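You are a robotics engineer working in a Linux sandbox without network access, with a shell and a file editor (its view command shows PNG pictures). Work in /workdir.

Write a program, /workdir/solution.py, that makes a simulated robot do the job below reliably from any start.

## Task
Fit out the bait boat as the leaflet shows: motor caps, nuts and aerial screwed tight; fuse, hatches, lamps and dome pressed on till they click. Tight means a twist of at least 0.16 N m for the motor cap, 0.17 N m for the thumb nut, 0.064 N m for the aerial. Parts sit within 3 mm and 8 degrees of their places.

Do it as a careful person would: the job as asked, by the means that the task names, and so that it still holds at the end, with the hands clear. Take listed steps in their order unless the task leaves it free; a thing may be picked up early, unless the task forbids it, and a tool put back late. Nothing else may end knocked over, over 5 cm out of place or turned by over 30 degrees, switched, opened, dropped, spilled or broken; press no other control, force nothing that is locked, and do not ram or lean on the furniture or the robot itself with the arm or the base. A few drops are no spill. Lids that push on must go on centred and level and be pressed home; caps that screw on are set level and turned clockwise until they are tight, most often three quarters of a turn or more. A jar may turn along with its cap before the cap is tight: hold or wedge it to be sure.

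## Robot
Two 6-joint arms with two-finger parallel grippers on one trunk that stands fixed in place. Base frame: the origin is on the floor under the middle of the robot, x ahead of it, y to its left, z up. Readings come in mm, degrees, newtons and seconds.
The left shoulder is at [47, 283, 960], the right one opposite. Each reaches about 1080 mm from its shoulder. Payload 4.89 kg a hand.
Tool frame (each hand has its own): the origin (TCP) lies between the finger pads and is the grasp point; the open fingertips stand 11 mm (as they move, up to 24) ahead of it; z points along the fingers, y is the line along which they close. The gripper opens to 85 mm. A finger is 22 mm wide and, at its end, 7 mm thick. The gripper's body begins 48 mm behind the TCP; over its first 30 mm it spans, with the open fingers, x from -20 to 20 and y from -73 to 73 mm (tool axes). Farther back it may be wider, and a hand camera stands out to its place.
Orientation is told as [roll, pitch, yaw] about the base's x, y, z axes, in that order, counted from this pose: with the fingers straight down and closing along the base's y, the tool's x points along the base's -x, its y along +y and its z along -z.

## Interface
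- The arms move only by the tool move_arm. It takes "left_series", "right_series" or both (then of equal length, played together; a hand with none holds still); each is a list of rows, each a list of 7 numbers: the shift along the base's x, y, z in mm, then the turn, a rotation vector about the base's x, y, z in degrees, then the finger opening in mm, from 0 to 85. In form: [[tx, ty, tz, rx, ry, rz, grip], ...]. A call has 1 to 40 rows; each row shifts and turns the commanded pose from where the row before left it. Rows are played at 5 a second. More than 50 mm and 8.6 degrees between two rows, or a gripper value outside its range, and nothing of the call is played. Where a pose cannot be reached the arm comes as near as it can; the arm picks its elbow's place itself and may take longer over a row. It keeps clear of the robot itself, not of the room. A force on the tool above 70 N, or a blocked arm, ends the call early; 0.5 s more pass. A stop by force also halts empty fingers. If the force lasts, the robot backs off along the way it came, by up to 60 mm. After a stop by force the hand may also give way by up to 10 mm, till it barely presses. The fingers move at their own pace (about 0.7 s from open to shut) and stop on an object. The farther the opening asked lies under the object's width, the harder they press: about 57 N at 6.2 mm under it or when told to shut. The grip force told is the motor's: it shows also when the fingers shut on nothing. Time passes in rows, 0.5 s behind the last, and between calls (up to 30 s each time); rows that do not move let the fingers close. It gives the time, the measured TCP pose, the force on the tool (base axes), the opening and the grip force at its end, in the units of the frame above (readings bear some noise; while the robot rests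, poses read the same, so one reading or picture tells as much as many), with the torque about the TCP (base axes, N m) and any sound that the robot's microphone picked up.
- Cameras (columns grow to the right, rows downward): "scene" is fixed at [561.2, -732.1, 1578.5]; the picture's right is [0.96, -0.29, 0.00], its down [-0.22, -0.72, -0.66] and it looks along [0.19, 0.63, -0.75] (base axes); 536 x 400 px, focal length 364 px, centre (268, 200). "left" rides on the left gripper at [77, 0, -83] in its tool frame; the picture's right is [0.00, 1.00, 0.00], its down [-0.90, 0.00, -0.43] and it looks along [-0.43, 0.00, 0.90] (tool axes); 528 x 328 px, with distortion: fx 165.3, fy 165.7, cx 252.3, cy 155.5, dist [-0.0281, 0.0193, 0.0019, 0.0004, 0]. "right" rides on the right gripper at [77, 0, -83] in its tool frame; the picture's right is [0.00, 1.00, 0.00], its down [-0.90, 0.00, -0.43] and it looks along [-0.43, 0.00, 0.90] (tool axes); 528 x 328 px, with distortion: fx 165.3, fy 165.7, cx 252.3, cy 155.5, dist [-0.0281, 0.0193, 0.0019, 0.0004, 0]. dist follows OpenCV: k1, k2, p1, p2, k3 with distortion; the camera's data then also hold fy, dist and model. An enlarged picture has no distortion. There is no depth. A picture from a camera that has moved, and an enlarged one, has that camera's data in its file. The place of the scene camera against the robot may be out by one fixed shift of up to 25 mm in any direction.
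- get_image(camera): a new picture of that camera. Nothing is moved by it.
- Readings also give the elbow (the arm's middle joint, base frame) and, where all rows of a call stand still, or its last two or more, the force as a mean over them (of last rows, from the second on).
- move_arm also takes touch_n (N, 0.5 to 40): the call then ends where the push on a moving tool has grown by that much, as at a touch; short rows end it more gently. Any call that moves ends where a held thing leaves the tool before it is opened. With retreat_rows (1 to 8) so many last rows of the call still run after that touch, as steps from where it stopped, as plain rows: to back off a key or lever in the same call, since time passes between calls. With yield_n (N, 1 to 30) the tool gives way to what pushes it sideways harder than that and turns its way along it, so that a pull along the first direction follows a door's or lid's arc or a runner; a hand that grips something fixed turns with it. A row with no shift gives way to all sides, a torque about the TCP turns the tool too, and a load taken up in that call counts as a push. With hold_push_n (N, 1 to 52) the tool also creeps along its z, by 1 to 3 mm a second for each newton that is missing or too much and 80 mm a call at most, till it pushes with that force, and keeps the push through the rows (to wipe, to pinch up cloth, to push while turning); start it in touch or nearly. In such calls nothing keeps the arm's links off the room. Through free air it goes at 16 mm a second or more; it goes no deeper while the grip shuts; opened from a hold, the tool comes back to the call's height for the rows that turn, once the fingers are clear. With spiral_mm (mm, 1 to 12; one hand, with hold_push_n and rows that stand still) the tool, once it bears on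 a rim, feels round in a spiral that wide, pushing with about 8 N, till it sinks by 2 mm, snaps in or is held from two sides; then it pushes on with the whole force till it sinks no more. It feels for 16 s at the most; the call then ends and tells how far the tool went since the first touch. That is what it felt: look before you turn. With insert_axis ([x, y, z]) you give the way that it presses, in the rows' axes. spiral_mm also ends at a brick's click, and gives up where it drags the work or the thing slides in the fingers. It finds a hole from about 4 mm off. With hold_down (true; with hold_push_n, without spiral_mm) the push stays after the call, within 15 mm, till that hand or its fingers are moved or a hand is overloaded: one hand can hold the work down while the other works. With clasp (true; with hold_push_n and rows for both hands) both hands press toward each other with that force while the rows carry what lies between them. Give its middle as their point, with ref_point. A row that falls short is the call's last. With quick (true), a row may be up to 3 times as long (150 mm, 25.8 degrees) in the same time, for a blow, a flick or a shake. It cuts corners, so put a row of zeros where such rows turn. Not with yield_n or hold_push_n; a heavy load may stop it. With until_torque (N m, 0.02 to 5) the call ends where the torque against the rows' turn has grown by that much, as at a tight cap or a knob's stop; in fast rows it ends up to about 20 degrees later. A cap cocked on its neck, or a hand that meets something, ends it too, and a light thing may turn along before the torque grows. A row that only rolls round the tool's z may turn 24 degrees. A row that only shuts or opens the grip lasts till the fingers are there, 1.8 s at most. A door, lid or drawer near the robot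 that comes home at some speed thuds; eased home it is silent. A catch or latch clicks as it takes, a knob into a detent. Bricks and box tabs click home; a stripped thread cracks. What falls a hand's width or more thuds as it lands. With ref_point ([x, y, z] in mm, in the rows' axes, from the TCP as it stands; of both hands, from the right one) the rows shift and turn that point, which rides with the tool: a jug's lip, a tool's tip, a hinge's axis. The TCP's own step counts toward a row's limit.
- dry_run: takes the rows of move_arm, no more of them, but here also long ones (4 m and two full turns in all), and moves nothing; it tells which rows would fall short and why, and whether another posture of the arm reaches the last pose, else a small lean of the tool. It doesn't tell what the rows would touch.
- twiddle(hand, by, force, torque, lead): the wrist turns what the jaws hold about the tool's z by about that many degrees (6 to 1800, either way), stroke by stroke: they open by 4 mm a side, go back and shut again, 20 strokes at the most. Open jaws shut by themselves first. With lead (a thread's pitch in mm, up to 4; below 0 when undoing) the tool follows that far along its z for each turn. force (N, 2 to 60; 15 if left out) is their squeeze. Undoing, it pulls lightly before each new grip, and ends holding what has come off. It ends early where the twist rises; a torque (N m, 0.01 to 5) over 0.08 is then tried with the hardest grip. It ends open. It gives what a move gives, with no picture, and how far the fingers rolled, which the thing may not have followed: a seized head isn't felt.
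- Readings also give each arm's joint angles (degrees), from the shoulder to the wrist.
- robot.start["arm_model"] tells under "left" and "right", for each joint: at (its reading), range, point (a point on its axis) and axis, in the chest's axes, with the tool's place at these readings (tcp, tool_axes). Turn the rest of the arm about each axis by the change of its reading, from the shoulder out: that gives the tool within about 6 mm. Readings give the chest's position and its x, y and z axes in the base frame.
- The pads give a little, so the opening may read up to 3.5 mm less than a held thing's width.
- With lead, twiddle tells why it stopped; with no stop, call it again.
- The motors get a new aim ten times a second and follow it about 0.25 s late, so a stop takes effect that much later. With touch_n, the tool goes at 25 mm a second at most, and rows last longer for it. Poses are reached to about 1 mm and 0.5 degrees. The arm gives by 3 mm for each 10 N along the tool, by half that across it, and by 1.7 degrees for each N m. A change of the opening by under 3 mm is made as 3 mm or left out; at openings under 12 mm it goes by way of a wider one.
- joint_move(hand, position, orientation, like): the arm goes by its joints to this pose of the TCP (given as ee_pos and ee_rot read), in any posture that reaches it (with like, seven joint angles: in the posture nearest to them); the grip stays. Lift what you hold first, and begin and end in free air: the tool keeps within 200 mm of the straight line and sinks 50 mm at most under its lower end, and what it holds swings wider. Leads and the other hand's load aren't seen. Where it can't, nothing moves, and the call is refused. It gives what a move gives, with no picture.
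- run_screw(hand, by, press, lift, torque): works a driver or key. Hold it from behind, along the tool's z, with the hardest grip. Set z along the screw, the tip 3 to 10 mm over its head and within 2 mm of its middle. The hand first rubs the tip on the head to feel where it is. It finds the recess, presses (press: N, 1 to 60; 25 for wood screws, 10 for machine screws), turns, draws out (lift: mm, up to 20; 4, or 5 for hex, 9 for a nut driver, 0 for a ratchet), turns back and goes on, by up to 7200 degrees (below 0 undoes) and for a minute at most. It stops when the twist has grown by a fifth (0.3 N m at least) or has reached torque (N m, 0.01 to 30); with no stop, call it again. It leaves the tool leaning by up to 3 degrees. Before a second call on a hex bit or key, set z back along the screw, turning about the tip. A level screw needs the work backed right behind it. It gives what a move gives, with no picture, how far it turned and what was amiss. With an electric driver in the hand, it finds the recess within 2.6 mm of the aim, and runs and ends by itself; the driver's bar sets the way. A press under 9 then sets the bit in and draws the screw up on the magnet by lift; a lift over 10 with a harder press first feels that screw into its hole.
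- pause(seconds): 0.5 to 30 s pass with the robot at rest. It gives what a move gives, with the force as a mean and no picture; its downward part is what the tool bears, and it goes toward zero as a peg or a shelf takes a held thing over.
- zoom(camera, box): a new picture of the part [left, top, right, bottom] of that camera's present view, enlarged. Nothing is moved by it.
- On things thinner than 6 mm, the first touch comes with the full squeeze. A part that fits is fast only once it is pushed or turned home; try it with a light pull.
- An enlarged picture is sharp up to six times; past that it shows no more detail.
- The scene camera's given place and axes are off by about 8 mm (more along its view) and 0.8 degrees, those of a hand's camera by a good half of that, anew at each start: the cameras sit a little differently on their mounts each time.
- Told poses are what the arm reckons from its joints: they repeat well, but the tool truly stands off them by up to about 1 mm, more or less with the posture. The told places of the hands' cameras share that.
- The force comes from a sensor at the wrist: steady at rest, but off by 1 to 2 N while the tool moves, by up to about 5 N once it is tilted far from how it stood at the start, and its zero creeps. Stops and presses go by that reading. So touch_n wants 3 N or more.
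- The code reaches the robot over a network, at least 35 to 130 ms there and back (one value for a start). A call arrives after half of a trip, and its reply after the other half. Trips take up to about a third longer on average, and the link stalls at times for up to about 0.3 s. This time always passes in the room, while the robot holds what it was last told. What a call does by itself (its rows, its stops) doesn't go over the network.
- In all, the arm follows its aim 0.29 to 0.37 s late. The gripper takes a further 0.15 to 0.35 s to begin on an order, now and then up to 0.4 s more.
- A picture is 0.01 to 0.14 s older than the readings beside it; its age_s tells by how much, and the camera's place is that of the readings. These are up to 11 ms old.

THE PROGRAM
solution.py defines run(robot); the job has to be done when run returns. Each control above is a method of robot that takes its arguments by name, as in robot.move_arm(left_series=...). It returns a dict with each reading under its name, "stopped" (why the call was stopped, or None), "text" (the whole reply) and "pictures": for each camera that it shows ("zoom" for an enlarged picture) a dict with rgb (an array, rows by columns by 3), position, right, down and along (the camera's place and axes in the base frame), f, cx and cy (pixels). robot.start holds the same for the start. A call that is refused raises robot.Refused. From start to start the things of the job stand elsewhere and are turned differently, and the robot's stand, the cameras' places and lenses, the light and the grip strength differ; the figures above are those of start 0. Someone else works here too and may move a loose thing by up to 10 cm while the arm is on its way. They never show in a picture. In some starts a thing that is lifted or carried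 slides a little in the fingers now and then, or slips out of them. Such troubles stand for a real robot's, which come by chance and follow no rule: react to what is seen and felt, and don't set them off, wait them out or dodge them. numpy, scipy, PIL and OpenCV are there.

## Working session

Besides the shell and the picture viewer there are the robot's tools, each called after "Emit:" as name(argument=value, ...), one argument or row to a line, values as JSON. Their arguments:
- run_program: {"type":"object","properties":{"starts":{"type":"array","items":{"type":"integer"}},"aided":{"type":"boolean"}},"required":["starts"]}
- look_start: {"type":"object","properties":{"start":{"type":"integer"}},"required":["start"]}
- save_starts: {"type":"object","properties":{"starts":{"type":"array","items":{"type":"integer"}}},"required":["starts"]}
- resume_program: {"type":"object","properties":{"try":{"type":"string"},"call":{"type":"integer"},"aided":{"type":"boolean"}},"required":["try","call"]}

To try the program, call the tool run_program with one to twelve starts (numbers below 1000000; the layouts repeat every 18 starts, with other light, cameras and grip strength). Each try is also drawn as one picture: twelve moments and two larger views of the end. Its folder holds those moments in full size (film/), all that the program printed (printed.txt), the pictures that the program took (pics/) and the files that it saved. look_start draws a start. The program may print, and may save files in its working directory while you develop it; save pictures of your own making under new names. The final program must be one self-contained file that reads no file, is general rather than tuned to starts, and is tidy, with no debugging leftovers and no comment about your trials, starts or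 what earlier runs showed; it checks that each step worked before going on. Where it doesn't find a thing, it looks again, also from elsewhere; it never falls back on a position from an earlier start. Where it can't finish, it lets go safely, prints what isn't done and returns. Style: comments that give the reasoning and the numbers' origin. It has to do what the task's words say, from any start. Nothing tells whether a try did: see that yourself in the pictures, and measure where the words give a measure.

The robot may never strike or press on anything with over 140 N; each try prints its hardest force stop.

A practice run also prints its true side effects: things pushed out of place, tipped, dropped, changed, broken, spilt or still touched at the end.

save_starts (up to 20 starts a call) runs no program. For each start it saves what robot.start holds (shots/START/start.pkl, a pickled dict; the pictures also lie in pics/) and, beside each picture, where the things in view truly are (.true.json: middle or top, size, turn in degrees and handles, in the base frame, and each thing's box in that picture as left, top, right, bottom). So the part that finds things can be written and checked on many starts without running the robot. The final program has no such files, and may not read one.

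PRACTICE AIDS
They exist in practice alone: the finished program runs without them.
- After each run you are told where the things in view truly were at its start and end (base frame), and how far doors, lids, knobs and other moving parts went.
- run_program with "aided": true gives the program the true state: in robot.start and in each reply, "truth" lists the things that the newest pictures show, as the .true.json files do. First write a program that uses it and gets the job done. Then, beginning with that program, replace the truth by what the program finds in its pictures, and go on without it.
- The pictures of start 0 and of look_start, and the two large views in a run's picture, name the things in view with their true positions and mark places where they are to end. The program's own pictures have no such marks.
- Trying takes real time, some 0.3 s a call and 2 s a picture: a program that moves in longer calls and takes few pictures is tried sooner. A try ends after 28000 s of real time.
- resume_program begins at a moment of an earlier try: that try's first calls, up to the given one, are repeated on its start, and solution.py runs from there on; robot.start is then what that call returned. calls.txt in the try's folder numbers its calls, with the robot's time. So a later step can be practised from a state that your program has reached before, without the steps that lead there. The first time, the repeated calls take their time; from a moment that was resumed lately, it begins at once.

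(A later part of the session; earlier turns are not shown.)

```bash
cd /workdir && ls && wc -l src/*.py && cat build.py && cat devhooks.py
```

```text
__pycache__
base0.py
build.py
cal1.pkl
cal10.pkl
cal2.pkl
cal3.pkl
col10.pkl
dev.py
devhooks.py
e1.py
e2.py
e3.py
e4.py
ed.py
ex.py
found10.pkl
kin.py
layouts.pkl
lg.sh
mklay.py
mock.py
mock_15.txt
mock_8.txt
mocklog_15.txt
mocklog_8.txt
mockrun
mont.py
pics
runs
shots
soak1.txt
soak2.txt
solution.py
src
src_ctx4
src_ctx5
src_ctx7
src_soak
start0
sv.py
t1.py
t10.py
t11.py
t12.py
t13.py
t14.py
t15.py
t16.py
t17.py
t18.py
t19.py
t2.py
t20.py
t21.py
t22.py
t23.py
t24.py
t25.py
t26.py
t3.py
t30.py
t31.py
t32.py
t33.py
t34.py
t4.py
t40.py
t41.py
t42.py
t43.py
t5.py
t6.py
t7.py
t8.py
t9.py
v
   158 src/a_geom.py
   238 src/b_fit.py
   222 src/c_things.py
   323 src/d_find.py
   334 src/e_plan.py
   190 src/f_hand.py
   560 src/g_work.py
  2025 total
"""python3 build.py final | dev [subsets-dict]"""
import glob,sys
src=''.join(open(f).read() for f in sorted(glob.glob('/workdir/src/*.py')))
if sys.argv[1]=='final':
    src=''.join(l for l in src.splitlines(True) if not l.rstrip().endswith('#D'))
else:
    src+='\n\nSUBSETS = '+(sys.argv[2] if len(sys.argv)>2 else '{}')+'\nRAMP = '+(sys.argv[3] if len(sys.argv)>3 else 'False')+'\n'+open('/workdir/devhooks.py').read()
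compile(src,'solution.py','exec')
open('/workdir/solution.py','w').write(src)
print(len(src.splitlines()),'lines')
import pickle as _pickle, time as _time
np.set_printoptions(precision=2, suppress=True, linewidth=250)
_clock = [0.0, 0]
def dev_clock(reply):
    _clock[0] = reply.get("time", _clock[0])
def note(*a):
    with open("log.txt", "a") as f:
        print(f"{_clock[0]:6.1f}", *a, file=f)
def keep(hand, view):
    _clock[1] += 1
    png = cv2.imencode(".png", view.rgb.astype(np.uint8)[..., ::-1])[1].tobytes()
    bench = _fitter[0].bench if _fitter else None
    _pickle.dump(dict(png=png, f=view.f, centre=view.centre, told=view.told, tool=view.tool, opening=view.opening, wood=view.wood,
                      hand=hand.name, mount=hand.mount, load=hand.load and hand.load.name, held=hand.held, truth=hand.truth,
                      level=bench.level, extent=bench.extent, things=[(t.kind.name, t.pose, t.seat, t is _fitter[0].carried) for t in bench.things]),
                 open(f"v{_clock[1]:03d}.pkl", "wb"))
    note(f"   [v{_clock[1]:03d}]")
_fitter = []
def dev_steps(robot, steps):
    import inspect
    _fitter.append(inspect.currentframe().f_back.f_locals["fitter"])
    key = round(robot.start["left_ee_pos"][0], 1)
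    note("key", key)
    pick = SUBSETS.get(key, SUBSETS.get(None))
    return steps if pick is None else [steps[k] for k in pick]
```

```bash
cd /workdir && cat src/e_plan.py
```

```text
# ----------------------------------------------------------------------------------------------
# Planning: where the hand has room, how to take a part, and by which way it gets to its seat.
# ----------------------------------------------------------------------------------------------
def widened(heights, cells):
    return cv2.dilate(heights, cv2.getStructuringElement(cv2.MORPH_ELLIPSE, (2 * cells + 1, 2 * cells + 1)))


class Relief:
    """The height of whatever stands on the bench, on a 2 mm grid."""

    CELL = 2.0

    def __init__(self, bench, but=None, snug=False):
        self.level, self.shunned = bench.level, bench.shunned
        self.corner = bench.hull.pose[:2, 3] - [600, 900]
        self.height = np.full((600, 900), bench.level, np.float32)
        for thing in bench.things:
            for solid in thing.kind.solids:
                if thing is not but and not solid.flat:
                    self.add(solid, thing.pose)
        # The same with everything 2, 4 and 10 mm wider: for the fingers, the rest of the hand, and travel.
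        self.near, self.mid, self.wide = (widened(self.height, cells - snug) for cells in (1, 2, 5))
        # The lowest place for the arm's axes: its wrist and forearm are 39 mm in radius, 54 at the corners.
        coarse = np.max([self.height[i::3, j::3] for i in range(3) for j in range(3)], 0)
        ball = [widened(coarse, cells) + np.sqrt(57 ** 2 - (6 * cells - 9) ** 2) for cells in (3, 5, 7, 9)]
        self.for_arm = np.max(ball, 0).repeat(3, 0).repeat(3, 1)

    def cells(self, points):
        cells = np.round((points[..., :2] - self.corner) / self.CELL).astype(int)
        return np.moveaxis(np.clip(cells, 0, np.array(self.height.shape) - 1), -1, 0)

    def add(self, solid, T):
        i, j = self.cells(apply(T, solid.points))
        window = np.s_[i.min():i.max() + 1, j.min():j.max() + 1]
        spots = np.moveaxis(np.mgrid[window], 0, -1) * self.CELL + self.corner
        planes = solid.planes @ inv(T)
        rise = np.where(np.abs(planes[:, 2]) < 1e-3, 1e-3, planes[:, 2])
        z = -(spots @ planes[:, :2].T + planes[:, 3]) / rise
        top, bottom = z[..., rise > 0].min(-1), z[..., rise < 0].max(-1)
        self.height[window] = np.maximum(self.height[window], np.where(top >= bottom, top, 0))

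    def gap(self, points, heights):
        """The least height of the points over the relief, for each set of points."""
        i, j = self.cells(points)
        return (points[..., 2] - heights[i, j]).min(-1)

    def arm_gap(self, hand, tools):
        return self.gap(Posture(hand, tools).bones, self.for_arm)

    def room(self, hand, tools, opening):
        """By how much the hand could sink from these poses; fingers may come nearer to things than the rest."""
        fingers, rest = hand_points(round(min(opening, 85)))
        return np.minimum.reduce([self.gap(carried(tools, fingers), self.near) - 0.4,
                                  self.gap(carried(tools, rest), self.mid) - 2,
                                  self.arm_gap(hand, tools) - 3])

    def headroom(self, hand, tools, points):
        """The room for travel, which stays 60 mm over the bench in case something was moved there unseen."""
        spots = carried(tools, points)
        return min(self.gap(spots, self.wide).min(), spots[..., 2].min() - self.level - 60,
                   self.arm_gap(hand, tools).min() - 10)

    def ease(self, hand, tools, width, stroke=0):
        """What it costs to hold that width at each tool pose and turn it by a stroke; infinite if it can't be."""
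        cost = np.full(len(tools), np.inf)
        posture = Posture(hand, tools)
        can = posture.reaches(6)
        strokes = [(turn, width + 9) for turn in range(0, stroke + 1, 15) if stroke]
        for turn, opening in [(0, width + 5), (0, width), *strokes]:
            if can.any():
                turned = tools[can] @ rz(turn)
                can[can] = Posture(hand, turned).easy & (self.room(hand, turned, opening) >= 0)
        if can.any():
            leaning = np.degrees(np.arccos(np.clip(-tools[can, 2, 2], -1, 1)))
            cost[can] = ((leaning / 25) ** 2 + leaning / 30 + np.maximum(30 - posture.spare[can], 0) / 20
                         + np.maximum(np.abs(posture.roll[can]) - 120, 0) / 100
                         + sum(price * (self.room(hand, tools[can], width + extra) < 0)
                               for extra, price in ((9, 3), (16, 0.7), (26, 0.3)))
                         + 0.7 * (self.gap(carried(tools[can], hand_points(round(width))[1]), self.wide) < 8))
        for name, T in self.shunned:
            same_way = (tools[:, :3, :3] * T[:3, :3]).sum((1, 2)) > 1 + 2 * np.cos(np.radians(20))
            cost += 4 * ((name == hand) & same_way & (np.linalg.norm(tools[:, :2, 3] - T[:2, 3], axis=1) < 50))
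        return cost

    def widest(self, hand, tool, width, extras):
        """The first of these openings beyond the width for which the fingers have room at the pose, or None."""
        return next((width + extra for extra in extras if self.room(hand, tool[None], width + extra)[0] >= -1), None)


Bite = collections.namedtuple("Bite", "tool width cost")  # the tool's pose in the part's frame
Move = collections.namedtuple("Move", "cost hand bite pick target to_seat")  # pick: the tool's pose; target: the part's


def footing(kind, T):
    """For a part that rests at T: its upward direction, and the lowest level that the pads may reach along it."""
    up = T[2, :3].round(3)
    return tuple(up), round((kind.points @ up).min() + 1.5, 1)


def seat_footing(kind):
    return (0, 0, 1), kind.floor


@functools.lru_cache(None)
def bites(kind, *footings):
    """The ways to take the part that suit all these footings: within 60 degrees of straight down, and as
    deep as they allow."""
    found = []
    ups = np.array([up for up, _ in footings], float)
    for (axis, middle, size), angle in itertools.product(kind.pinches, range(0, 360, 15)):
        closing, width = np.eye(3)[axis], size[axis]
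        along = pose(turn=angle * closing)[:3, :3] @ np.eye(3)[axis - 1]
        across = np.cross(closing, along)
        if np.abs(ups @ closing).max() > 0.15 or (ups @ along).max() > -0.45:
            continue
        offsets = np.arange(-40, 40.1, 0.5) + across @ middle
        tips = offsets[:, None] * across + (closing @ middle) * closing
        # The part may enter 34 mm between the pads; a thin rod goes on between the links.
        within = np.abs(kind.skin @ across - offsets[:, None]) < 21
        depths = np.where(within, kind.skin @ along, np.inf).min(1) + (34 if width > 12 else 74)
        for up, (_, floor) in zip(ups, footings):
            corner = 11 * abs(across @ up) + (width / 2 + 7) * abs(closing @ up)
            depths = np.minimum(depths, (tips @ up - corner - floor) / -(along @ up))
        steps = [[0] if k == axis else (np.arange(round(size[k])) + 0.5) - round(size[k]) / 2 for k in range(3)]
        face = np.array(list(itertools.product(*steps))) + middle  # one point to the square millimetre
        behind = depths[:, None] - face @ along
        # A pad is 22 by 37 mm, but it holds only with what lies 1.5 mm inside its rounded rim.
        under = (np.abs(face @ across - offsets[:, None]) < 9.5) & (behind > 1.5) & (behind < 35.5)
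        area = under.sum(1)
        centres = under @ face / np.maximum(area, 1)[:, None]
        lever = np.linalg.norm(np.cross(centres - middle, ups[-1]), axis=1)
        hold = np.minimum(np.sqrt(area), 16) - 0.3 * lever - 0.05 * np.abs(centres @ across - offsets)
        k = hold.argmax()
        if np.sqrt(area[k]) > 3.5:
            tool = pose(tips[k] + (depths[k] - fingertip(width)) * along)
            tool[:3, :3] = np.c_[across, closing, along]
            found += [Bite(tool @ rz(turn), width, 0.4 * max(10 - hold[k], 0)) for turn in (0, 180)]
    return found


@functools.lru_cache(None)
def rough_bites(kind, rest_footing, draw):
    """Grips from all sides, leaning any way and off the middle, for a part that lies too close to something
    or too far off.  The pads aren't square to it, so they only serve to move it to a better spot.

    Draw 0 is a regular set.  Further draws are scattered round it, and take the part nearer to its top.
    """
    up, floor = np.array(rest_footing[0]), rest_footing[1]
    flat = np.linalg.svd([up])[2]
    level = pose()
    level[:3, :3] = np.c_[flat[1], np.cross(unit(up), flat[1]), unit(up)]
    _, middle, size = kind.pinches[0]
    leans = [(0, 0), *itertools.product((10, 20, 28, 36), range(0, 360, 30))]
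    wishes = np.array([(*leaning, turn, offset, 0.0) for leaning in leans
                       for turn in range(0, 360, 15) for offset in (0, -7, 7)])
    if draw:
        higher = max(np.abs(up) @ size / 2 - 6, 0)
        wishes += np.random.default_rng(draw).uniform((-6, -15, -7, -2, 0), (8, 15, 7, 2, higher), wishes.shape)
    found = []
    for by, toward, turn, offset, higher in wishes:
        tool = shifted(level @ rz(toward) @ ry(by) @ rz(turn - toward) @ FINGERS_DOWN, middle + higher * up)
        x, y, z = apply(inv(tool), kind.skin).T
        between = y[(np.abs(x - offset) < 21) & (z < 8)]
        width = np.ceil(np.ptp(between) / 3) * 3
        if width < 72:
            # The tips go 4 mm past that point; where the floor forbids it, they must at least come level with it.
            tip = fingertip(width)
            tool = tool @ pose((offset, (between.min() + between.max()) / 2, 4 - tip))
            corners = apply(tool, [(x, side * (width / 2 + 7), tip) for x in (-11, 11) for side in (-1, 1)])
            short = max(floor - 0.5 - (corners @ up).min(), 0) / -(tool[:3, 2] @ up)
            askew = min(abs(width - size[axis]) for axis, _, size in kind.pinches)
            cost = 5 + askew / 3 + abs(offset) / 7 + short / 2 + higher / 8 + 8 * abs(tool[:3, 1] @ up)
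            if short < 4.5:
                found.append(Bite(tool @ pose((0, 0, -short)), width, cost))
    return found


class Planner:
    """Chooses the hand and the grip that take one thing to its seat."""

    def __init__(self, bench, thing, seat):
        self.bench, self.thing, self.kind = bench, thing, thing.kind
        self.relief = Relief(bench, but=thing)
        self.seats = bench.hull.pose @ seat @ self.kind.spins
        self.as_it_lies, self.footing = shifted(thing.pose, -thing.pose[:3, 3]), footing(self.kind, thing.pose)

    def alike(self, T):
        """A round part that stands on an end can be taken from any side."""
        return T @ self.kind.spins if self.kind.is_round and abs(T[2, 2]) > 0.9 else T[None]

    def at_seat(self, hand, bite):
        """The cost of each turn of the seat.  The camera should be inboard, where it sees much of the hull."""
        tools = self.seats @ bite.tool
        upright = bite.tool[2, 2] < -0.99
        cost = self.relief.ease(hand, tools, bite.width, 60 if self.kind.tight and upright else 0)
        eyes = (tools @ CAMERA_IN_TOOL)[:, :2, 3]
        return (cost + np.linalg.norm(eyes - self.bench.hull.pose[:2, 3], axis=1) / 300
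                + (2 if self.kind.tight and not upright else 0))

    def pickings(self, target_footing):
        """Each way to take the thing that also suits that footing."""
        for hand, bite in itertools.product(SIDE, bites(self.kind, self.footing, target_footing)):
            tools = self.alike(self.thing.pose) @ bite.tool
            cost = self.relief.ease(hand, tools, bite.width) + bite.cost
            if np.isfinite(cost.min()):
                yield Move(cost.min(), hand, bite, tools[cost.argmin()], None, False)

    def rough_pickings(self, draw):
        """The few easiest rough ones.  After the first draw they need only just fit, since the hand comes
        down ready to stop at a touch."""
        relief, found = Relief(self.bench, but=self.thing, snug=draw > 0), []
        choice = sorted(rough_bites(self.kind, self.footing, draw), key=lambda bite: bite.width)
        for width, group in itertools.groupby(choice, lambda bite: bite.width):
            group = list(group)
            tools = self.thing.pose @ np.array([bite.tool for bite in group])
            for hand in SIDE:
                cost = relief.ease(hand, tools, width) + [bite.cost for bite in group]
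                found += [Move(cost[k], hand, group[k], tools[k], None, False)
                          for k in np.argsort(cost)[:3] if np.isfinite(cost[k])]
        return sorted(found, key=first)[:8]

    def direct(self):
        for move in self.pickings(seat_footing(self.kind)):
            cost = move.cost + self.at_seat(move.hand, move.bite)
            if np.isfinite(cost.min()):
                yield move._replace(cost=cost.min(), target=self.seats[cost.argmin()], to_seat=True)

    def free_poses(self, rest, margin):
        """Poses (spots, turns) on the bench and which are free.  All that lies between things is bench."""
        hull = self.bench.hull.pose[:2, 3]
        edges = ConvexHull(self.bench.extent).equations
        spots = [hull + (x, y) for x in (-190, -165, -140, -90, -30, 30, 90, 150) for y in range(-420, 421, 35)]
        poses = np.array([[self.kind.resting(rest, spot, self.bench.level, turn) for turn in range(0, 360, 30)]
                          for spot in spots])
        points = carried(poses.reshape(-1, 4, 4), self.kind.skin)
        points[..., 2] = self.bench.level
        free = ((self.relief.gap(points, widened(self.relief.height, margin // 2)) > -1)
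                & ((points[..., :2] @ edges[:, :2].T + edges[:, 2]).max((1, 2)) < 0)).reshape(poses.shape[:2])
        return poses[free.any(1)], free[free.any(1)]

    def by_bench(self, rest, pickings, margin=14):
        """For each picking, the best spot on the bench from which either hand can take the part on to its seat."""
        if not pickings:
            return
        poses, free = self.free_poses(rest, margin)
        if not free.any():
            return
        lying, rest_footing = poses[free], footing(self.kind, rest)
        onward = np.full(len(lying), np.inf)
        for hand, bite in itertools.product(SIDE, bites(self.kind, rest_footing, seat_footing(self.kind))):
            seat_cost = self.at_seat(hand, bite).min() + bite.cost
            if seat_cost < onward.max():
                onward = np.minimum(onward, self.relief.ease(hand, lying @ bite.tool, bite.width) + seat_cost)
        cost = np.full(free.shape, np.inf)
        cost[free] = onward
        if len(self.alike(rest)) > 1:
            cost[:] = cost.min(1, keepdims=True)
        # With no way on from anywhere, a spot near the seat is at least a step toward it.
        onward = np.minimum(cost[free], 30) + np.linalg.norm(lying[:, :3, 3] - self.seats[0, :3, 3], axis=1) / 500
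        for move in pickings:
            cost = move.cost + self.relief.ease(move.hand, lying @ move.bite.tool, move.bite.width) + onward + 3
            if np.isfinite(cost.min()):
                yield move._replace(cost=cost.min(), target=lying[cost.argmin()])

    def best(self, at_work):
        """The easiest move, or None.  It is a little easier to go on with the hand that is at work."""
        def rating(move):
            return move.cost + (move.hand != at_work)

        moves = list(self.direct())
        for rest in self.kind.rests:
            if abs(rest[2, 2] + 1) > 0.1 and min(map(rating, moves), default=np.inf) > 17:
                moves += self.by_bench(rest, list(self.pickings(footing(self.kind, rest))))
        for draw in range(5):
            if not moves or (draw == 0 and min(map(rating, moves)) > 22):
                moves += self.by_bench(self.as_it_lies, self.rough_pickings(draw))
        return min(moves, key=rating, default=None)


def way_out(bench, thing, seat, steps_before):
    """A move to a roomy spot, if the parts of those steps would leave hardly any grip on the thing."""
    def planner_among(things):
        later = copy.copy(bench)
        later.things = things + [Thing(kind, bench.hull.pose @ pose(at)) for kind, at in steps_before]
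        return Planner(later, thing, seat)

    now = Planner(bench, thing, seat)
    then = planner_among([other for other in bench.things if other.seat is not None or other.kind not in KIT])
    if any(then.pickings(now.footing)):
        return None
    pickings, left = list(now.pickings(now.footing)) + now.rough_pickings(0), then.rough_pickings(0)
    if len(left) >= min(len(pickings), 5):
        return None
    return min(planner_among(bench.things).by_bench(now.as_it_lies, pickings, margin=28), key=first, default=None)


def screw_grip(bench, thing, at_work):
    """The upright grip on a part on its thread that allows the longest stroke: (cost, hand, tool, width, stroke)."""
    relief, kind = Relief(bench, but=thing), thing.kind
    bite = min(bites(kind, seat_footing(kind)), key=lambda bite: bite.tool[2, 2])
    tools = thing.pose @ kind.spins @ bite.tool
    grips = []
    for hand, stroke in itertools.product(SIDE, range(30, 166, 15)):
        cost = relief.ease(hand, tools, bite.width, stroke) + 600 / stroke + 2 * (hand != at_work)
        grips.append((cost.min(), hand, tools[cost.argmin()], bite.width, stroke))
    return min(grips, key=first)


def pressing_pose(bench, hand, point, other_point=None):
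    """The cost and the pose of shut fingers on a point, upright if the arm is long enough, and with the
    camera turned away from the point where the other hand presses."""
    leans = [UPRIGHT] + [rz(a) @ ry(by) @ rz(-a) for by in (8, 16, 24) for a in range(0, 360, 45)]
    tools = np.array([pose(point) @ leaning @ rz(turn) @ FINGERS_DOWN @ pose((0, 0, -fingertip(0)))
                      for leaning in leans for turn in range(0, 360, 30)])
    cost = Relief(bench).ease(hand, shifted(tools, 8 * UP), 0)
    if other_point is not None:
        cost += tools[:, :3, 0] @ unit(other_point - point) / 4
    return cost.min(), tools[cost.argmin()]


def viewpoint(hand, target, distance, yaw, slant=5, lowest=0):
    """A tool pose in reach, no lower than that, from which the camera has the target ahead of the fingers."""
    wishes = list(itertools.product(range(-180, 180, 15), range(-30, 36, 5)))
    tools = []
    for turn, tilt in wishes:
        axes = rz(yaw + turn) @ ry(9.5 - tilt) @ FINGERS_DOWN
        sight = (axes @ ry(-9.5))[:3, 2]  # through the middle of the picture's part above the fingers
        tools.append(shifted(axes, target - distance * sight - (axes @ CAMERA_IN_TOOL)[:3, 3]))
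    tools = np.array(tools)
    cost = np.array([abs(turn) / 40 + ((tilt - slant) / 12) ** 2 for turn, tilt in wishes])
    cost[~Posture(hand, tools).reaches(8) | (tools[:, 2, 3] < lowest)] = np.inf
    return tools[cost.argmin()] if np.isfinite(cost.min()) else None
```

```bash
cd /workdir && cat src/g_work.py | sed -n 1,300p
```

```text
# ----------------------------------------------------------------------------------------------
# Getting about and looking.  One arm works at a time; the other waits beside the robot.
# ----------------------------------------------------------------------------------------------
FIRST_LOOK = np.array([760.0, 0.0, 830.0])  # straight ahead, a deck's height over a usual bench
# Views for the left hand, mirrored for the right: (target from the hull's middle, distance, yaw, slant).
# The hull is seen from three sides, which tells the camera's errors from the hull's own place.
HULL_VIEWS = [((0, 0, 0), 360, -80, 20), ((0, 0, 0), 360, -165, -10), ((0, 0, 0), 360, 70, 15)]
BENCH_VIEWS = [((-110, 330, -DECK_HEIGHT), 410, 0, 5), ((150, 330, -DECK_HEIGHT), 410, -165, 5)]


class Lookout:
    def __init__(self, robot):
        self.hands = {name: Hand(robot, name) for name in SIDE}
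        self.hand = self.hands["left"]
        self.bench = Bench(pose(FIRST_LOOK))
        self.carried = None
        self.goal = self.hand.aim  # of the last travel
        self.sought = list(KIT)  # the kinds that no search has failed to find yet
        self.lowest = FIRST_LOOK[2] + 200  # over the leaflet's stand, while its place is unknown

    def use(self, name):
        if name != self.hand.name:
            self.travel(self.hand.park)
            self.hand = self.hands[name]
        return self.hand

    def raised(self, goal, relief, room=12):
        """The goal, raised till the hand has that much room under it."""
        hand = self.hand
        for _ in range(5):
            short = room - relief.headroom(hand.name, goal[None], hand.points)
            if short <= 0:
                break
            goal = drawn_in(hand.name, shifted(goal, (short + 1) * UP)[None])[0]
        return goal

    def travel(self, goal):
        """Straight up, across at the lowest height that clears everything, and straight down."""
        hand, relief, points = self.hand, Relief(self.bench, but=self.carried), self.hand.points
        ends, self.goal = (hand.aim, goal), goal
        for height in max(T[2, 3] for T in ends) + np.arange(0, 400, 15):
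            up, over = (shifted(T, (height - T[2, 3]) * UP) for T in ends)
            if relief.headroom(hand.name, np.array(hand.line(up, up) + hand.line(up, over, 15, 4)), points) > 10:
                break
        else:
            raise Trouble("there is no free way for the arm")
        way = []
        for A, B in ((hand.aim, up), (up, over), (over, goal)):
            if np.abs(B - A).max() > 0.01:
                way += hand.line(A, B)
                way.append(way[-1])  # a row at rest, lest the lagging arm cut the corner
        if not hand.play(way):
            raise Trouble(f"the arm was stopped on its way ({hand.reply['stopped']})")

    def view(self, target, distance, yaw, slant):
        """A picture of the target from about there, or None if that is out of reach."""
        tool = viewpoint(self.hand.name, target, distance, yaw, slant, self.lowest)
        if tool is not None:
            self.travel(self.raised(tool, Relief(self.bench)))
            view = self.hand.picture(AHEAD)
            return view if view.wood is not None else None

    def views(self, wishes):
        side = SIDE[self.hand.name]
        taken = [self.view(self.bench.hull.pose[:3, 3] + (x, side * y, z), distance, side * yaw, slant)
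                 for (x, y, z), distance, yaw, slant in wishes]
        return [view for view in taken if view]

    def find_hull(self):
        for name, x, y in [("left", 0, 0), ("left", 0, 300), ("right", 0, -300), ("right", 100, 0)]:
            self.use(name)
            view = self.view(FIRST_LOOK + (x, y, 0), 380, -80 * SIDE[name], 15)
            score, T = guess_hull(view, FIRST_LOOK + (x, y, 0), FIRST_LOOK[2]) if view else (0, None)
            note("hull guess", round(score, 2), T if T is None else T[:3, 3])  #D
            if score > 0.4:
                self.bench.move_hull(T)
                return view
        raise Trouble("the hull is nowhere to be seen")

    def calibrate(self, views, pads):
        """Find how the camera really sits on the hand, together with the hull's pose."""
        hand, hull = self.hand, self.bench.hull.pose

        def scene(x):
            mount, T = pose(x[:3], x[3:6]), hull @ pose(x[6:9], (0, 0, x[9]))
            return [(view, HULL.solids, inv(view.told @ mount) @ T, ()) for view in views]

        def with_pads(x):
            tool = inv(pads.told @ pose(x[:3], x[3:6])) @ pads.tool
            return scene(x) + [(pads, fingers_as_seen(pads.opening), tool, ())]

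        spread = np.array([5, 5, 8, 0.7, 0.7, 0.7, 8, 8, 2, 4])  # the mount's tolerances, then the guess's
        chance, best, share = np.random.default_rng(0), np.zeros(10), 0
        for attempt in range(12):
            x, good = fit(scene, spread, best + chance.normal(0, 0.7 * spread) * (attempt > 0),
                          (14, 10, 7, 5, 3, 2, 2))
            if good > share:
                best, share = x, good
            if share > 0.88:
                break
        if share < 0.7:
            raise Trouble("the hull's outline doesn't fit the pictures")
        x, _ = fit(with_pads, spread, best, (6, 4, 3, 2, 2))
        note("calibrated", hand.name, attempt, round(share, 2), best, x)  #D
        hand.mount = pose(x[:3], x[3:6])
        self.bench.move_hull(hull @ pose(x[6:9], (0, 0, x[9])))
        self.bench.level = self.bench.hull.pose[2, 3] - DECK_HEIGHT
        for view in views:
            hand.place_camera(view)

    def survey(self):
        for self.hand in reversed(self.hands.values()):
            self.hand.rise(max(self.lowest + 40 - self.hand.aim[2, 3], 0))
            if self.hand.name != "left":
                self.travel(self.hand.park)
        self.find_hull()
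        bench, views = self.bench, []
        for name in sorted(SIDE, key=lambda name: name != self.hand.name):
            hand = self.use(name)
            own = self.views(BENCH_VIEWS[:1])
            pads = hand.picture(AT_PADS)
            own += self.views(HULL_VIEWS + BENCH_VIEWS[1:])
            self.calibrate(own, pads)
            views += own
        guess = guess_leaflet(views, bench.hull.pose, bench.level)
        bench.things.append(Thing(LEAFLET, bench.settle(views, LEAFLET, guess, (10, 10, 0, 0, 0, 3), method=fit)[0]))
        self.lowest = bench.level + 90
        bench.search(views, fallen=False)
        self.look_for(KIT, bench.hull.pose[:3, 3], fallen=False)

    def look_for(self, kinds, near, fallen, turn=0):
        """Look from place to place, the nearest first, till none of these kinds is missing."""
        bench = self.bench
        hull = bench.hull.pose[:3, 3] * (1, 1, 0) + bench.level * UP
        spots = [hull + (x, y, 0) for x in (-170, 170) for y in (-470, -160, 160, 470)]
        spots.sort(key=lambda spot: np.linalg.norm(spot - near) + 400 * (spot[1] * SIDE[self.hand.name] < 0))
        for spot in ([near * (1, 1, 0) + bench.level * UP] if fallen else []) + spots:
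            if not any(bench.missing(kind) for kind in kinds):
                return
            note("looking for", [kind.name for kind in kinds if bench.missing(kind)], "at", spot)  #D
            if abs(spot[1]) > 250:
                self.use("left" if spot[1] > 0 else "right")
            view = self.view(spot, 330, turn + (0 if spot[0] < hull[0] else 180), 8)
            if view:
                bench.review(view)
                bench.search([view], fallen)
        self.sought = [kind for kind in self.sought if not bench.missing(kind)]

    def look_at(self, thing, tool):
        """Open the hand over the tool pose, or near there where the camera has a free view from above."""
        hand, relief = self.hand, Relief(self.bench)
        hand.asked = 85

        def choices():
            yield shifted(tool, 65 * UP)
            for turn in (0, 60, -60, 120, -120, 180):
                yield viewpoint(hand.name, thing.middle, 190, heading(-tool[:3, 0]) + turn, 15)

        best = (np.inf, hand.aim)
        for look in choices():
            if look is not None and Posture(hand.name, look[None]).reaches(0)[0]:
                look = self.raised(look, relief)
                eye = (look @ CAMERA_IN_TOOL)[:3, 3]
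                flaw = 1 - self.bench.unhidden(eye, thing) + (lean(unit(eye - thing.middle)) > 42)
                best = min(best, (flaw, look), key=first)
                if flaw < 0.1:
                    break
        self.travel(best[1])
        return hand.picture(hand.box_round(apply(thing.pose, thing.kind.points), 45))

    def locate_hull(self, views):
        if not self.bench.locate_hull(views):
            raise Trouble("the hull isn't where it was seen")


# ----------------------------------------------------------------------------------------------
# Fitting the parts.
# ----------------------------------------------------------------------------------------------
TIPPING = 130  # a hard push ahead of this X is too far beyond the front chock, and lifts the stern
STERN = (-137, 0, 0)  # bare deck between the aft stud and the white lamp's post


class Fitter(Lookout):
    dropped = False  # whether the present step's part has fallen

    def fit_part(self, steps):
        """The first of these steps of the leaflet.  After any trouble it goes on from what is seen then."""
        kind, seat = steps[0][0], pose(steps[0][1])
        thing, troubled = None, False
        self.bench.shunned, self.dropped = [], False
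        for attempt in range(14):
            try:
                if troubled:
                    self.recover(seat)
                    troubled = False
                if kind is BATTERY and thing is None and attempt < 3:
                    self.clear_the_sides(steps)
                if thing is None or thing.seat is None:
                    thing, move = self.choose(kind, seat)
                    if not self.pick(thing, move, seat):
                        thing.seat, thing.fast = seat, kind.clicks
                    elif move.to_seat:
                        self.place(thing, inv(self.bench.hull.pose) @ move.target)
                    else:
                        self.set_down(move.target)
                        continue
                return self.fasten(thing)
            except Trouble as trouble:
                print(f"{kind.name}: {trouble}")
                note("TROUBLE", kind.name, trouble)  #D
                self.bench.shunned.append((self.hand.name, self.goal))
                troubled = True
        raise Impasse(f"the {kind.name} could not be fitted")

    def clear_the_sides(self, steps):
        """The batteries and their hatches raise the hull's sides, so what they would hem in is moved away first."""
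        for k, (kind, at) in enumerate(steps):
            for thing in self.bench.loose(kind):
                move = way_out(self.bench, thing, pose(at), steps[:k]) if thing in self.bench.things else None
                if move: note("WAY OUT", kind.name, move.hand, round(move.cost, 1), thing.middle, move.target[:3, 3])  #D
                if move and self.pick(thing, move, pose(at)):
                    self.set_down(move.target)

    def choose(self, kind, seat):
        bench = self.bench
        for turn in (0, 60, -60):
            if not bench.loose(kind):
                self.look_for([kind], bench.hull.pose[:3, 3], True, turn)
        if not bench.loose(kind):
            raise Impasse(f"the {kind.name} is nowhere to be seen")
        # One that was set on this seat, but badly, is in the way of any other.
        things = [thing for thing in bench.loose(kind) if self.is_at(thing, seat, 40)] or bench.loose(kind)
        moves = [(thing, Planner(bench, thing, seat).best(self.hand.name)) for thing in things]
        moves = [(thing, move) for thing, move in moves if move]
        if not moves:
            view = self.view(things[0].middle, 260, 75 * len(bench.shunned), 8)
            if view:
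                bench.review(view, things[0])
            raise Trouble("no grip reaches it")
        thing, move = min(moves, key=lambda pair: pair[1].cost + (pair[1].hand != self.hand.name))
        note("MOVE", kind.name, move.hand, "cost", round(move.cost, 1), "to seat" if move.to_seat else "to bench",  #D
             "lean", round(lean(-move.pick[:3, 2])), round(lean(-(move.target @ move.bite.tool)[:3, 2])), thing.middle)  #D
        return thing, move

    def is_at(self, thing, seat, within):
        return np.linalg.norm(apply(self.bench.hull.pose @ seat, thing.kind.middle) - thing.middle) < within

    def recover(self, seat):
        """Get the fingers free and clear, and find again whatever is lost."""
        hand, bench, thing = self.hand, self.bench, self.carried
        try:
            if hand.load:
                self.set_down(thing.pose)
        except Trouble:
            if hand.load:
                raise
        near, fell, self.carried = hand.pose[:3, 3], self.carried is not None, None
        if fell:
            bench.forget(thing, hand.pose @ hand.held)
            self.dropped = True
        hand.grip(hand.opening + 6)
        if near[2] < bench.level + 260:
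            hand.rise(50)
        if not bench.hull_seen:
            view = self.find_hull()
            bench.locate_hull([view], (10, 10, 1, 0.3, 0.3, 3))
            bench.review(view)
        home = shifted(bench.hull.pose @ seat, thing.kind.proud * UP) if fell else None
        if fell and np.linalg.norm(near[:2] - home[:2, 3]) < 60:  # it may have fallen onto its seat
            views = [view for yaw in (-90, 0) if (view := self.view(home[:3, 3], 240, yaw * SIDE[hand.name], 15))]
            T, share = bench.settle(views, thing.kind, home, (2, 2, 3, 4, 4, 0 if thing.kind.is_round else 3))
            note("on its seat?", (T - home)[:3, 3], round(share, 2))  #D
            if share > 0.75:
                bench.things.append(Thing(thing.kind, shifted(home, (T - home)[:3, 3])))
        self.look_for(self.sought, near, fallen=True)

    def come_down(self, tool, width, thing):
        """Lower the open fingers round the thing, as wide as there is room for, ready to stop at a touch."""
        hand = self.hand
        opening = (Relief(self.bench, but=thing).widest(hand.name, tool, width, (24, 16, 9, 5))
                   or Relief(self.bench, but=thing, snug=True).widest(hand.name, tool, width, [5]))
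        if opening is None:
            raise Trouble("the fingers have no room there")
        hand.grip(opening)
        over = self.raised(tool, Relief(self.bench))
        self.travel(over)
        hand.feel_down(tool, over[2, 3] - tool[2, 3], 0, 6)
        if hand.height_over(tool) > 3:
            raise Trouble("the fingers met something on their way down")
        hand.aim = hand.pose
        hand.play([tool])
        note("came down", (hand.pose - tool)[:3, 3], opening, hand.reading("force"), hand.reply["stopped"])  #D

    def pick(self, thing, move, seat):
        """Take the thing.  Returns False if it stands on the seat and withstands a light pull."""
        hand, before = self.use(move.hand), thing.pose
        self.bench.review(self.look_at(thing, move.pick), thing)
        if thing not in self.bench.things:
```

```bash
cd /workdir && cat src/g_work.py | sed -n 300,600p
```

```text
        if thing not in self.bench.things:
            raise Trouble("it isn't where it was seen")
        note("seen", thing.middle, (thing.pose - before)[:3, 3], turn_between(before, thing.pose)[2].round(1))  #D
        self.come_down(thing.pose @ inv(before) @ move.pick, move.bite.width, thing)
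        hand.grip(0)
        note("gripped", hand.opening, "for", move.bite.width, hand.reading("force"))  #D
        if not -4.5 < hand.opening - move.bite.width < 2.5 + 3 * (move.bite.cost >= 5):
            hand.grip(max(hand.opening, move.bite.width) + 9)
            raise Trouble("the fingers didn't close on it as they should")
        self.carried = thing
        hand.load, hand.width = thing.kind, hand.opening
        # The pads square and centre it, but along them it stays where it lay.
        missed = (inv(hand.pose) @ thing.pose - inv(move.bite.tool))[:3, 3]
        hand.taken = hand.held = shifted(inv(move.bite.tool), missed * (1, 0, 1))
        if (thing.kind.clicks or thing.kind.tight) and self.is_at(thing, seat, 8):
            if not hand.go(shifted(hand.aim, 12 * UP), 3, touch_n=8):
                hand.push(2)
                self.release()
                return False
        return True

    def gauge_load(self, views):
        """Measure how the part lies in the fingers.  Mostly it is where it was taken, but it may have slid
        along the pads or turned between them."""
        hand = self.hand
        middle = apply(hand.taken, hand.load.middle)

        def scene(x):
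            held = nudged(hand.taken, middle, x)
            return [(view, hand.load.solids, inv(view.camera) @ view.tool @ held, view.in_the_way[:1])
                    for view in views]

        best, share = None, -1
        for spread in [(0.7, 0.6, 0.7, 0.4, 0.7, 0.4), (3, 0.6, 4, 1, 5, 1), (9, 0.6, 7, 1, 12, 1)]:
            x, good = seek(scene, spread)
            note("load", x, round(good, 2))  #D
            if good > share + 0.09:
                best, share = x, max(good, 0.5)
            if share > 0.82:
                break
        hand.held = nudged(hand.taken, middle, best)
        for view in views:
            hand.place_camera(view)

    def look_at_load(self, target):
        """A wide picture, and a close one of the load's end near the camera with the place where it is to go."""
        hand = self.hand
        ahead = apply(hand.held, hand.load.points)[:, 0]
        near_end = hand.load.points[ahead > ahead.max() - 110]
        box = hand.box_round(np.vstack([apply(hand.pose @ hand.held, near_end), apply(target, near_end)]), 25)
        views = [hand.picture(WIDE), hand.picture(box)]
        self.gauge_load(views)
        return views

    def carry_over(self, target, clear):
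        """Bring the load over the target pose, that far above the highest thing that it has to pass."""
        hand, relief = self.hand, Relief(self.bench, but=self.carried)
        entry = max(-relief.gap(apply(target, hand.load.skin), relief.mid), 0)
        self.travel(drawn_in(hand.name, shifted(target @ inv(hand.held), (entry + clear) * UP)[None])[0])
        return entry

    def set_down(self, target):
        hand, thing = self.hand, self.carried
        entry = self.carry_over(target, 30)
        self.look_at_load(target)
        goal = target @ inv(hand.held)
        hand.feel_down(goal, entry + 15, -6, 5)
        note("set down", (hand.pose - goal)[:3, 3], hand.reply["stopped"])  #D
        thing.pose = target
        self.release()

    def release(self):
        hand = self.hand
        opening = Relief(self.bench, but=self.carried).widest(hand.name, shifted(hand.pose, 3 * UP), hand.width, [9])
        hand.load = self.carried = None
        hand.grip(opening or hand.width + 5)
        hand.rise(45)

    def place(self, thing, seat):
        """Put the load on its seat, which is given in the hull's frame, and press on it if it clicks."""
        hand, bench, kind = self.hand, self.bench, thing.kind
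        # Caught on a post or a coaming it stands 2.5 mm too high at least; on a well's rim, far more.
        highest = kind.proud + 2.5 if kind.proud else 6
        for attempt in range(3):
            entry = self.carry_over(bench.hull.pose @ seat, 22)
            if not bench.locate_hull(self.look_at_load(bench.hull.pose @ seat)):  # the hand may hide the deck
                self.locate_hull(self.views(HULL_VIEWS[:1]))
                self.carry_over(bench.hull.pose @ seat, 22)
            goal = bench.hull.pose @ seat @ inv(hand.held)
            hand.go(shifted(goal, (entry + 8) * UP), 8)
            hand.clicked = False
            hand.feel_down(goal, entry + 6, -8, 9)
            note("touched", (hand.pose - goal)[:3, 3], turn_between(goal, hand.pose), "entry", round(entry, 1),  #D
                 hand.reading("force"), bool(hand.reply["stopped"]))  #D
            if hand.height_over(goal) > kind.proud + 1.5:  # a push lets it slide off a chamfer
                hand.push(14)
                note("nudged", (hand.pose - goal)[:3, 3], hand.reading("force"))  #D
                if attempt and hand.height_over(goal) > highest:  # a last resort, as it may drag the hull
                    hand.push(12, spiral_mm=3)
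                    note("spiral", (hand.pose - goal)[:3, 3], hand.remarks)  #D
                hand.push(2)
            if -6 < hand.height_over(goal) <= highest:
                break
        else:
            if self.dropped and hand.height_over(goal) > 12:  # then it must have landed the other way up
                over = pose(kind.middle) @ UPSIDE_DOWN @ pose(-kind.middle)
                thing.pose, hand.taken, hand.held = thing.pose @ over, hand.taken @ over, hand.held @ over
            raise Trouble("it doesn't go onto its seat")
        if kind.clicks and seat[0, 3] < TIPPING:  # a leaning hand also pushes sideways, and would shift the hull
            hand.press_till_click([16] if lean(-goal[:3, 2]) > 20 else [18, 34, 50])
        thing.seat, thing.pose = seat, bench.hull.pose @ seat
        thing.fast, thing.turned = kind.clicks and hand.clicked, 0.0
        self.release()

    def inspect(self, thing, proud):
        """See that the part stands on its seat, that far over its home.  In doubt, look from a second side
        too, and at last feel for its top."""
        hand, bench, kind = self.hand, self.bench, thing.kind
        views = []
        for turn in (0, 100):
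            roll = Posture(hand.name, hand.aim[None]).roll[0]
            views.append(self.look_at(thing, hand.aim @ rz(np.copysign(turn, roll))))
            self.locate_hull(views)
            home = shifted(bench.hull.pose @ thing.seat, proud * UP)
            T, share = bench.settle(views, kind, home, (1.5, 1.5, 2, 2, 2, 0 if kind.is_round else 1.5), thing)
            off = apply(T, kind.middle) - apply(home, kind.middle)
            note("on seat", kind.name, off, turn_between(home, T), round(share, 2))  #D
            if share > 0.55 and np.hypot(*off[:2]) < 2.8 and off[2] < 2.5 and np.linalg.norm(turn_between(home, T)) < 6:
                return
        height = self.touch_down(self.best_press(apply(home, kind.top)))
        self.hand.rise(30)
        if abs(height) > 2.2:
            thing.seat, thing.pose, thing.fast = None, T, False
            if share < 0.55:
                bench.forget(thing)
            raise Trouble("it doesn't sit on its seat as it should")

    def fasten(self, thing):
        kind = thing.kind
        if thing.fast:
            return
        self.inspect(thing, max(kind.proud - kind.lead * thing.turned / 360, 0))
        if kind.clicks:
            thing.fast = self.press_on_top(thing)
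        elif kind.tight:
            thing.fast = self.screw(thing)
        else:
            return
        if not thing.fast:
            thing.seat = None
            raise Trouble("it doesn't click" if kind.clicks else "it doesn't come tight")

    def best_press(self, point):
        """Take the hand that reaches the point best.  Returns its pose with the shut fingers on the point."""
        choices = {name: pressing_pose(self.bench, name, point) for name in SIDE}
        hand = self.use(min(SIDE, key=lambda name: choices[name][0] + (name != self.hand.name)))
        return choices[hand.name][1]

    def touch_down(self, tool):
        """Come down with shut fingers.  Returns how far over the tool pose they touched."""
        hand = self.hand
        hand.grip(0)
        over = self.raised(tool, Relief(self.bench), 20)
        self.travel(over)
        hand.feel_down(tool, over[2, 3] - tool[2, 3], -8, 5)
        note("touch down", hand.name, (hand.pose - tool)[:3, 3], round(lean(-tool[:3, 2])), hand.reading("force"))  #D
        return hand.height_over(tool)

    def press_at(self, tool):
        hand = self.hand
        hand.clicked = False
        if abs(self.touch_down(tool)) < 6:
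            hand.press_till_click([20, 32, 44, 52, 52])
        hand.rise(30)
        return hand.clicked

    def press_on_top(self, thing):
        """Press the part home with shut fingers; at the bow, the other hand holds the stern down meanwhile.
        Returns whether it clicked."""
        bench = self.bench
        top, stern = apply(thing.pose, thing.kind.top) + thing.kind.proud * UP, apply(bench.hull.pose, STERN)
        if thing.seat[0, 3] < TIPPING:
            return self.press_at(self.best_press(top))
        holder, presser = (self.hands[name] for name in sorted(SIDE, key=lambda name: SIDE[name] * (top - stern)[1]))
        press = pressing_pose(bench, presser.name, top, stern)[1]
        if self.hand is presser:
            self.travel(self.raised(press, Relief(bench), 40))
        try:
            self.hand = holder
            if abs(self.touch_down(pressing_pose(bench, holder.name, stern, top)[1])) < 6:
                holder.push(30, hold_down=True)
            note("holding", holder.pose[:3, 3], holder.reading("force"))  #D
            self.hand = presser
            return self.press_at(press)
        finally:
            self.hand = holder
            if holder.reading("force")[2] > 10:
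                holder.push(2)
            holder.rise(30)
            self.use(presser.name)

    def screw(self, thing):
        """Run the part down in quick strokes, then tighten it slowly.  Returns whether it came tight."""
        kind, bench = thing.kind, self.bench
        cost, name, tool, width, stroke = screw_grip(bench, thing, self.hand.name)
        note("screw grip", name, stroke, round(cost, 1), heading(tool[:3, 1]).round())  #D
        if not np.isfinite(cost):
            raise Trouble("no hand has room to turn it")
        if name != self.hand.name:
            before = bench.hull.pose
            self.use(name)
            self.locate_hull([self.look_at(thing, tool)])
            tool = bench.hull.pose @ inv(before) @ tool
        hand, thread = self.hand, 360 * kind.proud / kind.lead
        self.come_down(tool, width, thing)
        unloaded, tight = hand.reading("force"), False
        for _ in range(int((1.5 * thread + 720) / stroke)):
            hand.roll_back(tool, width, shut=True)
            f0, t0 = hand.reading("force") - unloaded, hand.reading("torque")  #D
            if abs(hand.opening - width) > 3:
                raise Trouble("the fingers didn't close on it as they should")
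            free = hand.play(hand.rolls(hand.aim, stroke), until_torque=0.03 + 0.4 * kind.tight)
            thing.turned += hand.rolled_from(tool)
            note("stroke", round(thing.turned), hand.opening, (hand.pose - tool)[:3, 3], f0, hand.reading("force") - unloaded, t0[2], hand.reading("torque"), hand.remarks)  #D
            # A side force shows that the tool is off the thread's axis; the arm gives 0.15 mm for each newton.
            tool = shifted(tool, (hand.reading("force") - unloaded) * (0.1, 0.1, 0))
            if not free or thing.turned > 1.1 * thread:
                hand.roll_back(tool, width, shut=False)
                tight = hand.tighten(min(stroke, 60), 1.7 * kind.tight, kind.lead)
                if tight:
                    break
        hand.grip(width + 9)
        hand.rise(45)
        if tight and thing.turned < 0.6 * thread:
            self.inspect(thing, -0.5)
        return tight

    def withdraw(self):
        """Set down what is still held on whatever is under it, and take the hand clear."""
        hand = self.hand
        with contextlib.suppress(Trouble):
            if hand.load:
                hand.feel_down(hand.pose, 0, -300, 5)
                self.release()
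        with contextlib.suppress(Trouble):
            self.travel(hand.park)


def run(robot):
    fitter = Fitter(robot)
    left = list(STEPS)
    left = dev_steps(robot, left)  #D
    try:
        fitter.survey()
        note("survey", [(thing.kind.name, thing.middle.round().tolist()) for thing in fitter.bench.things])  #D
        while left:
            fitter.fit_part(left)
            left.pop(0)
    except (Trouble, Impasse) as reason:
        print(f"Stopped: {reason}.  Not fitted: {', '.join(kind.name for kind, _ in left)}.")
    fitter.withdraw()
```

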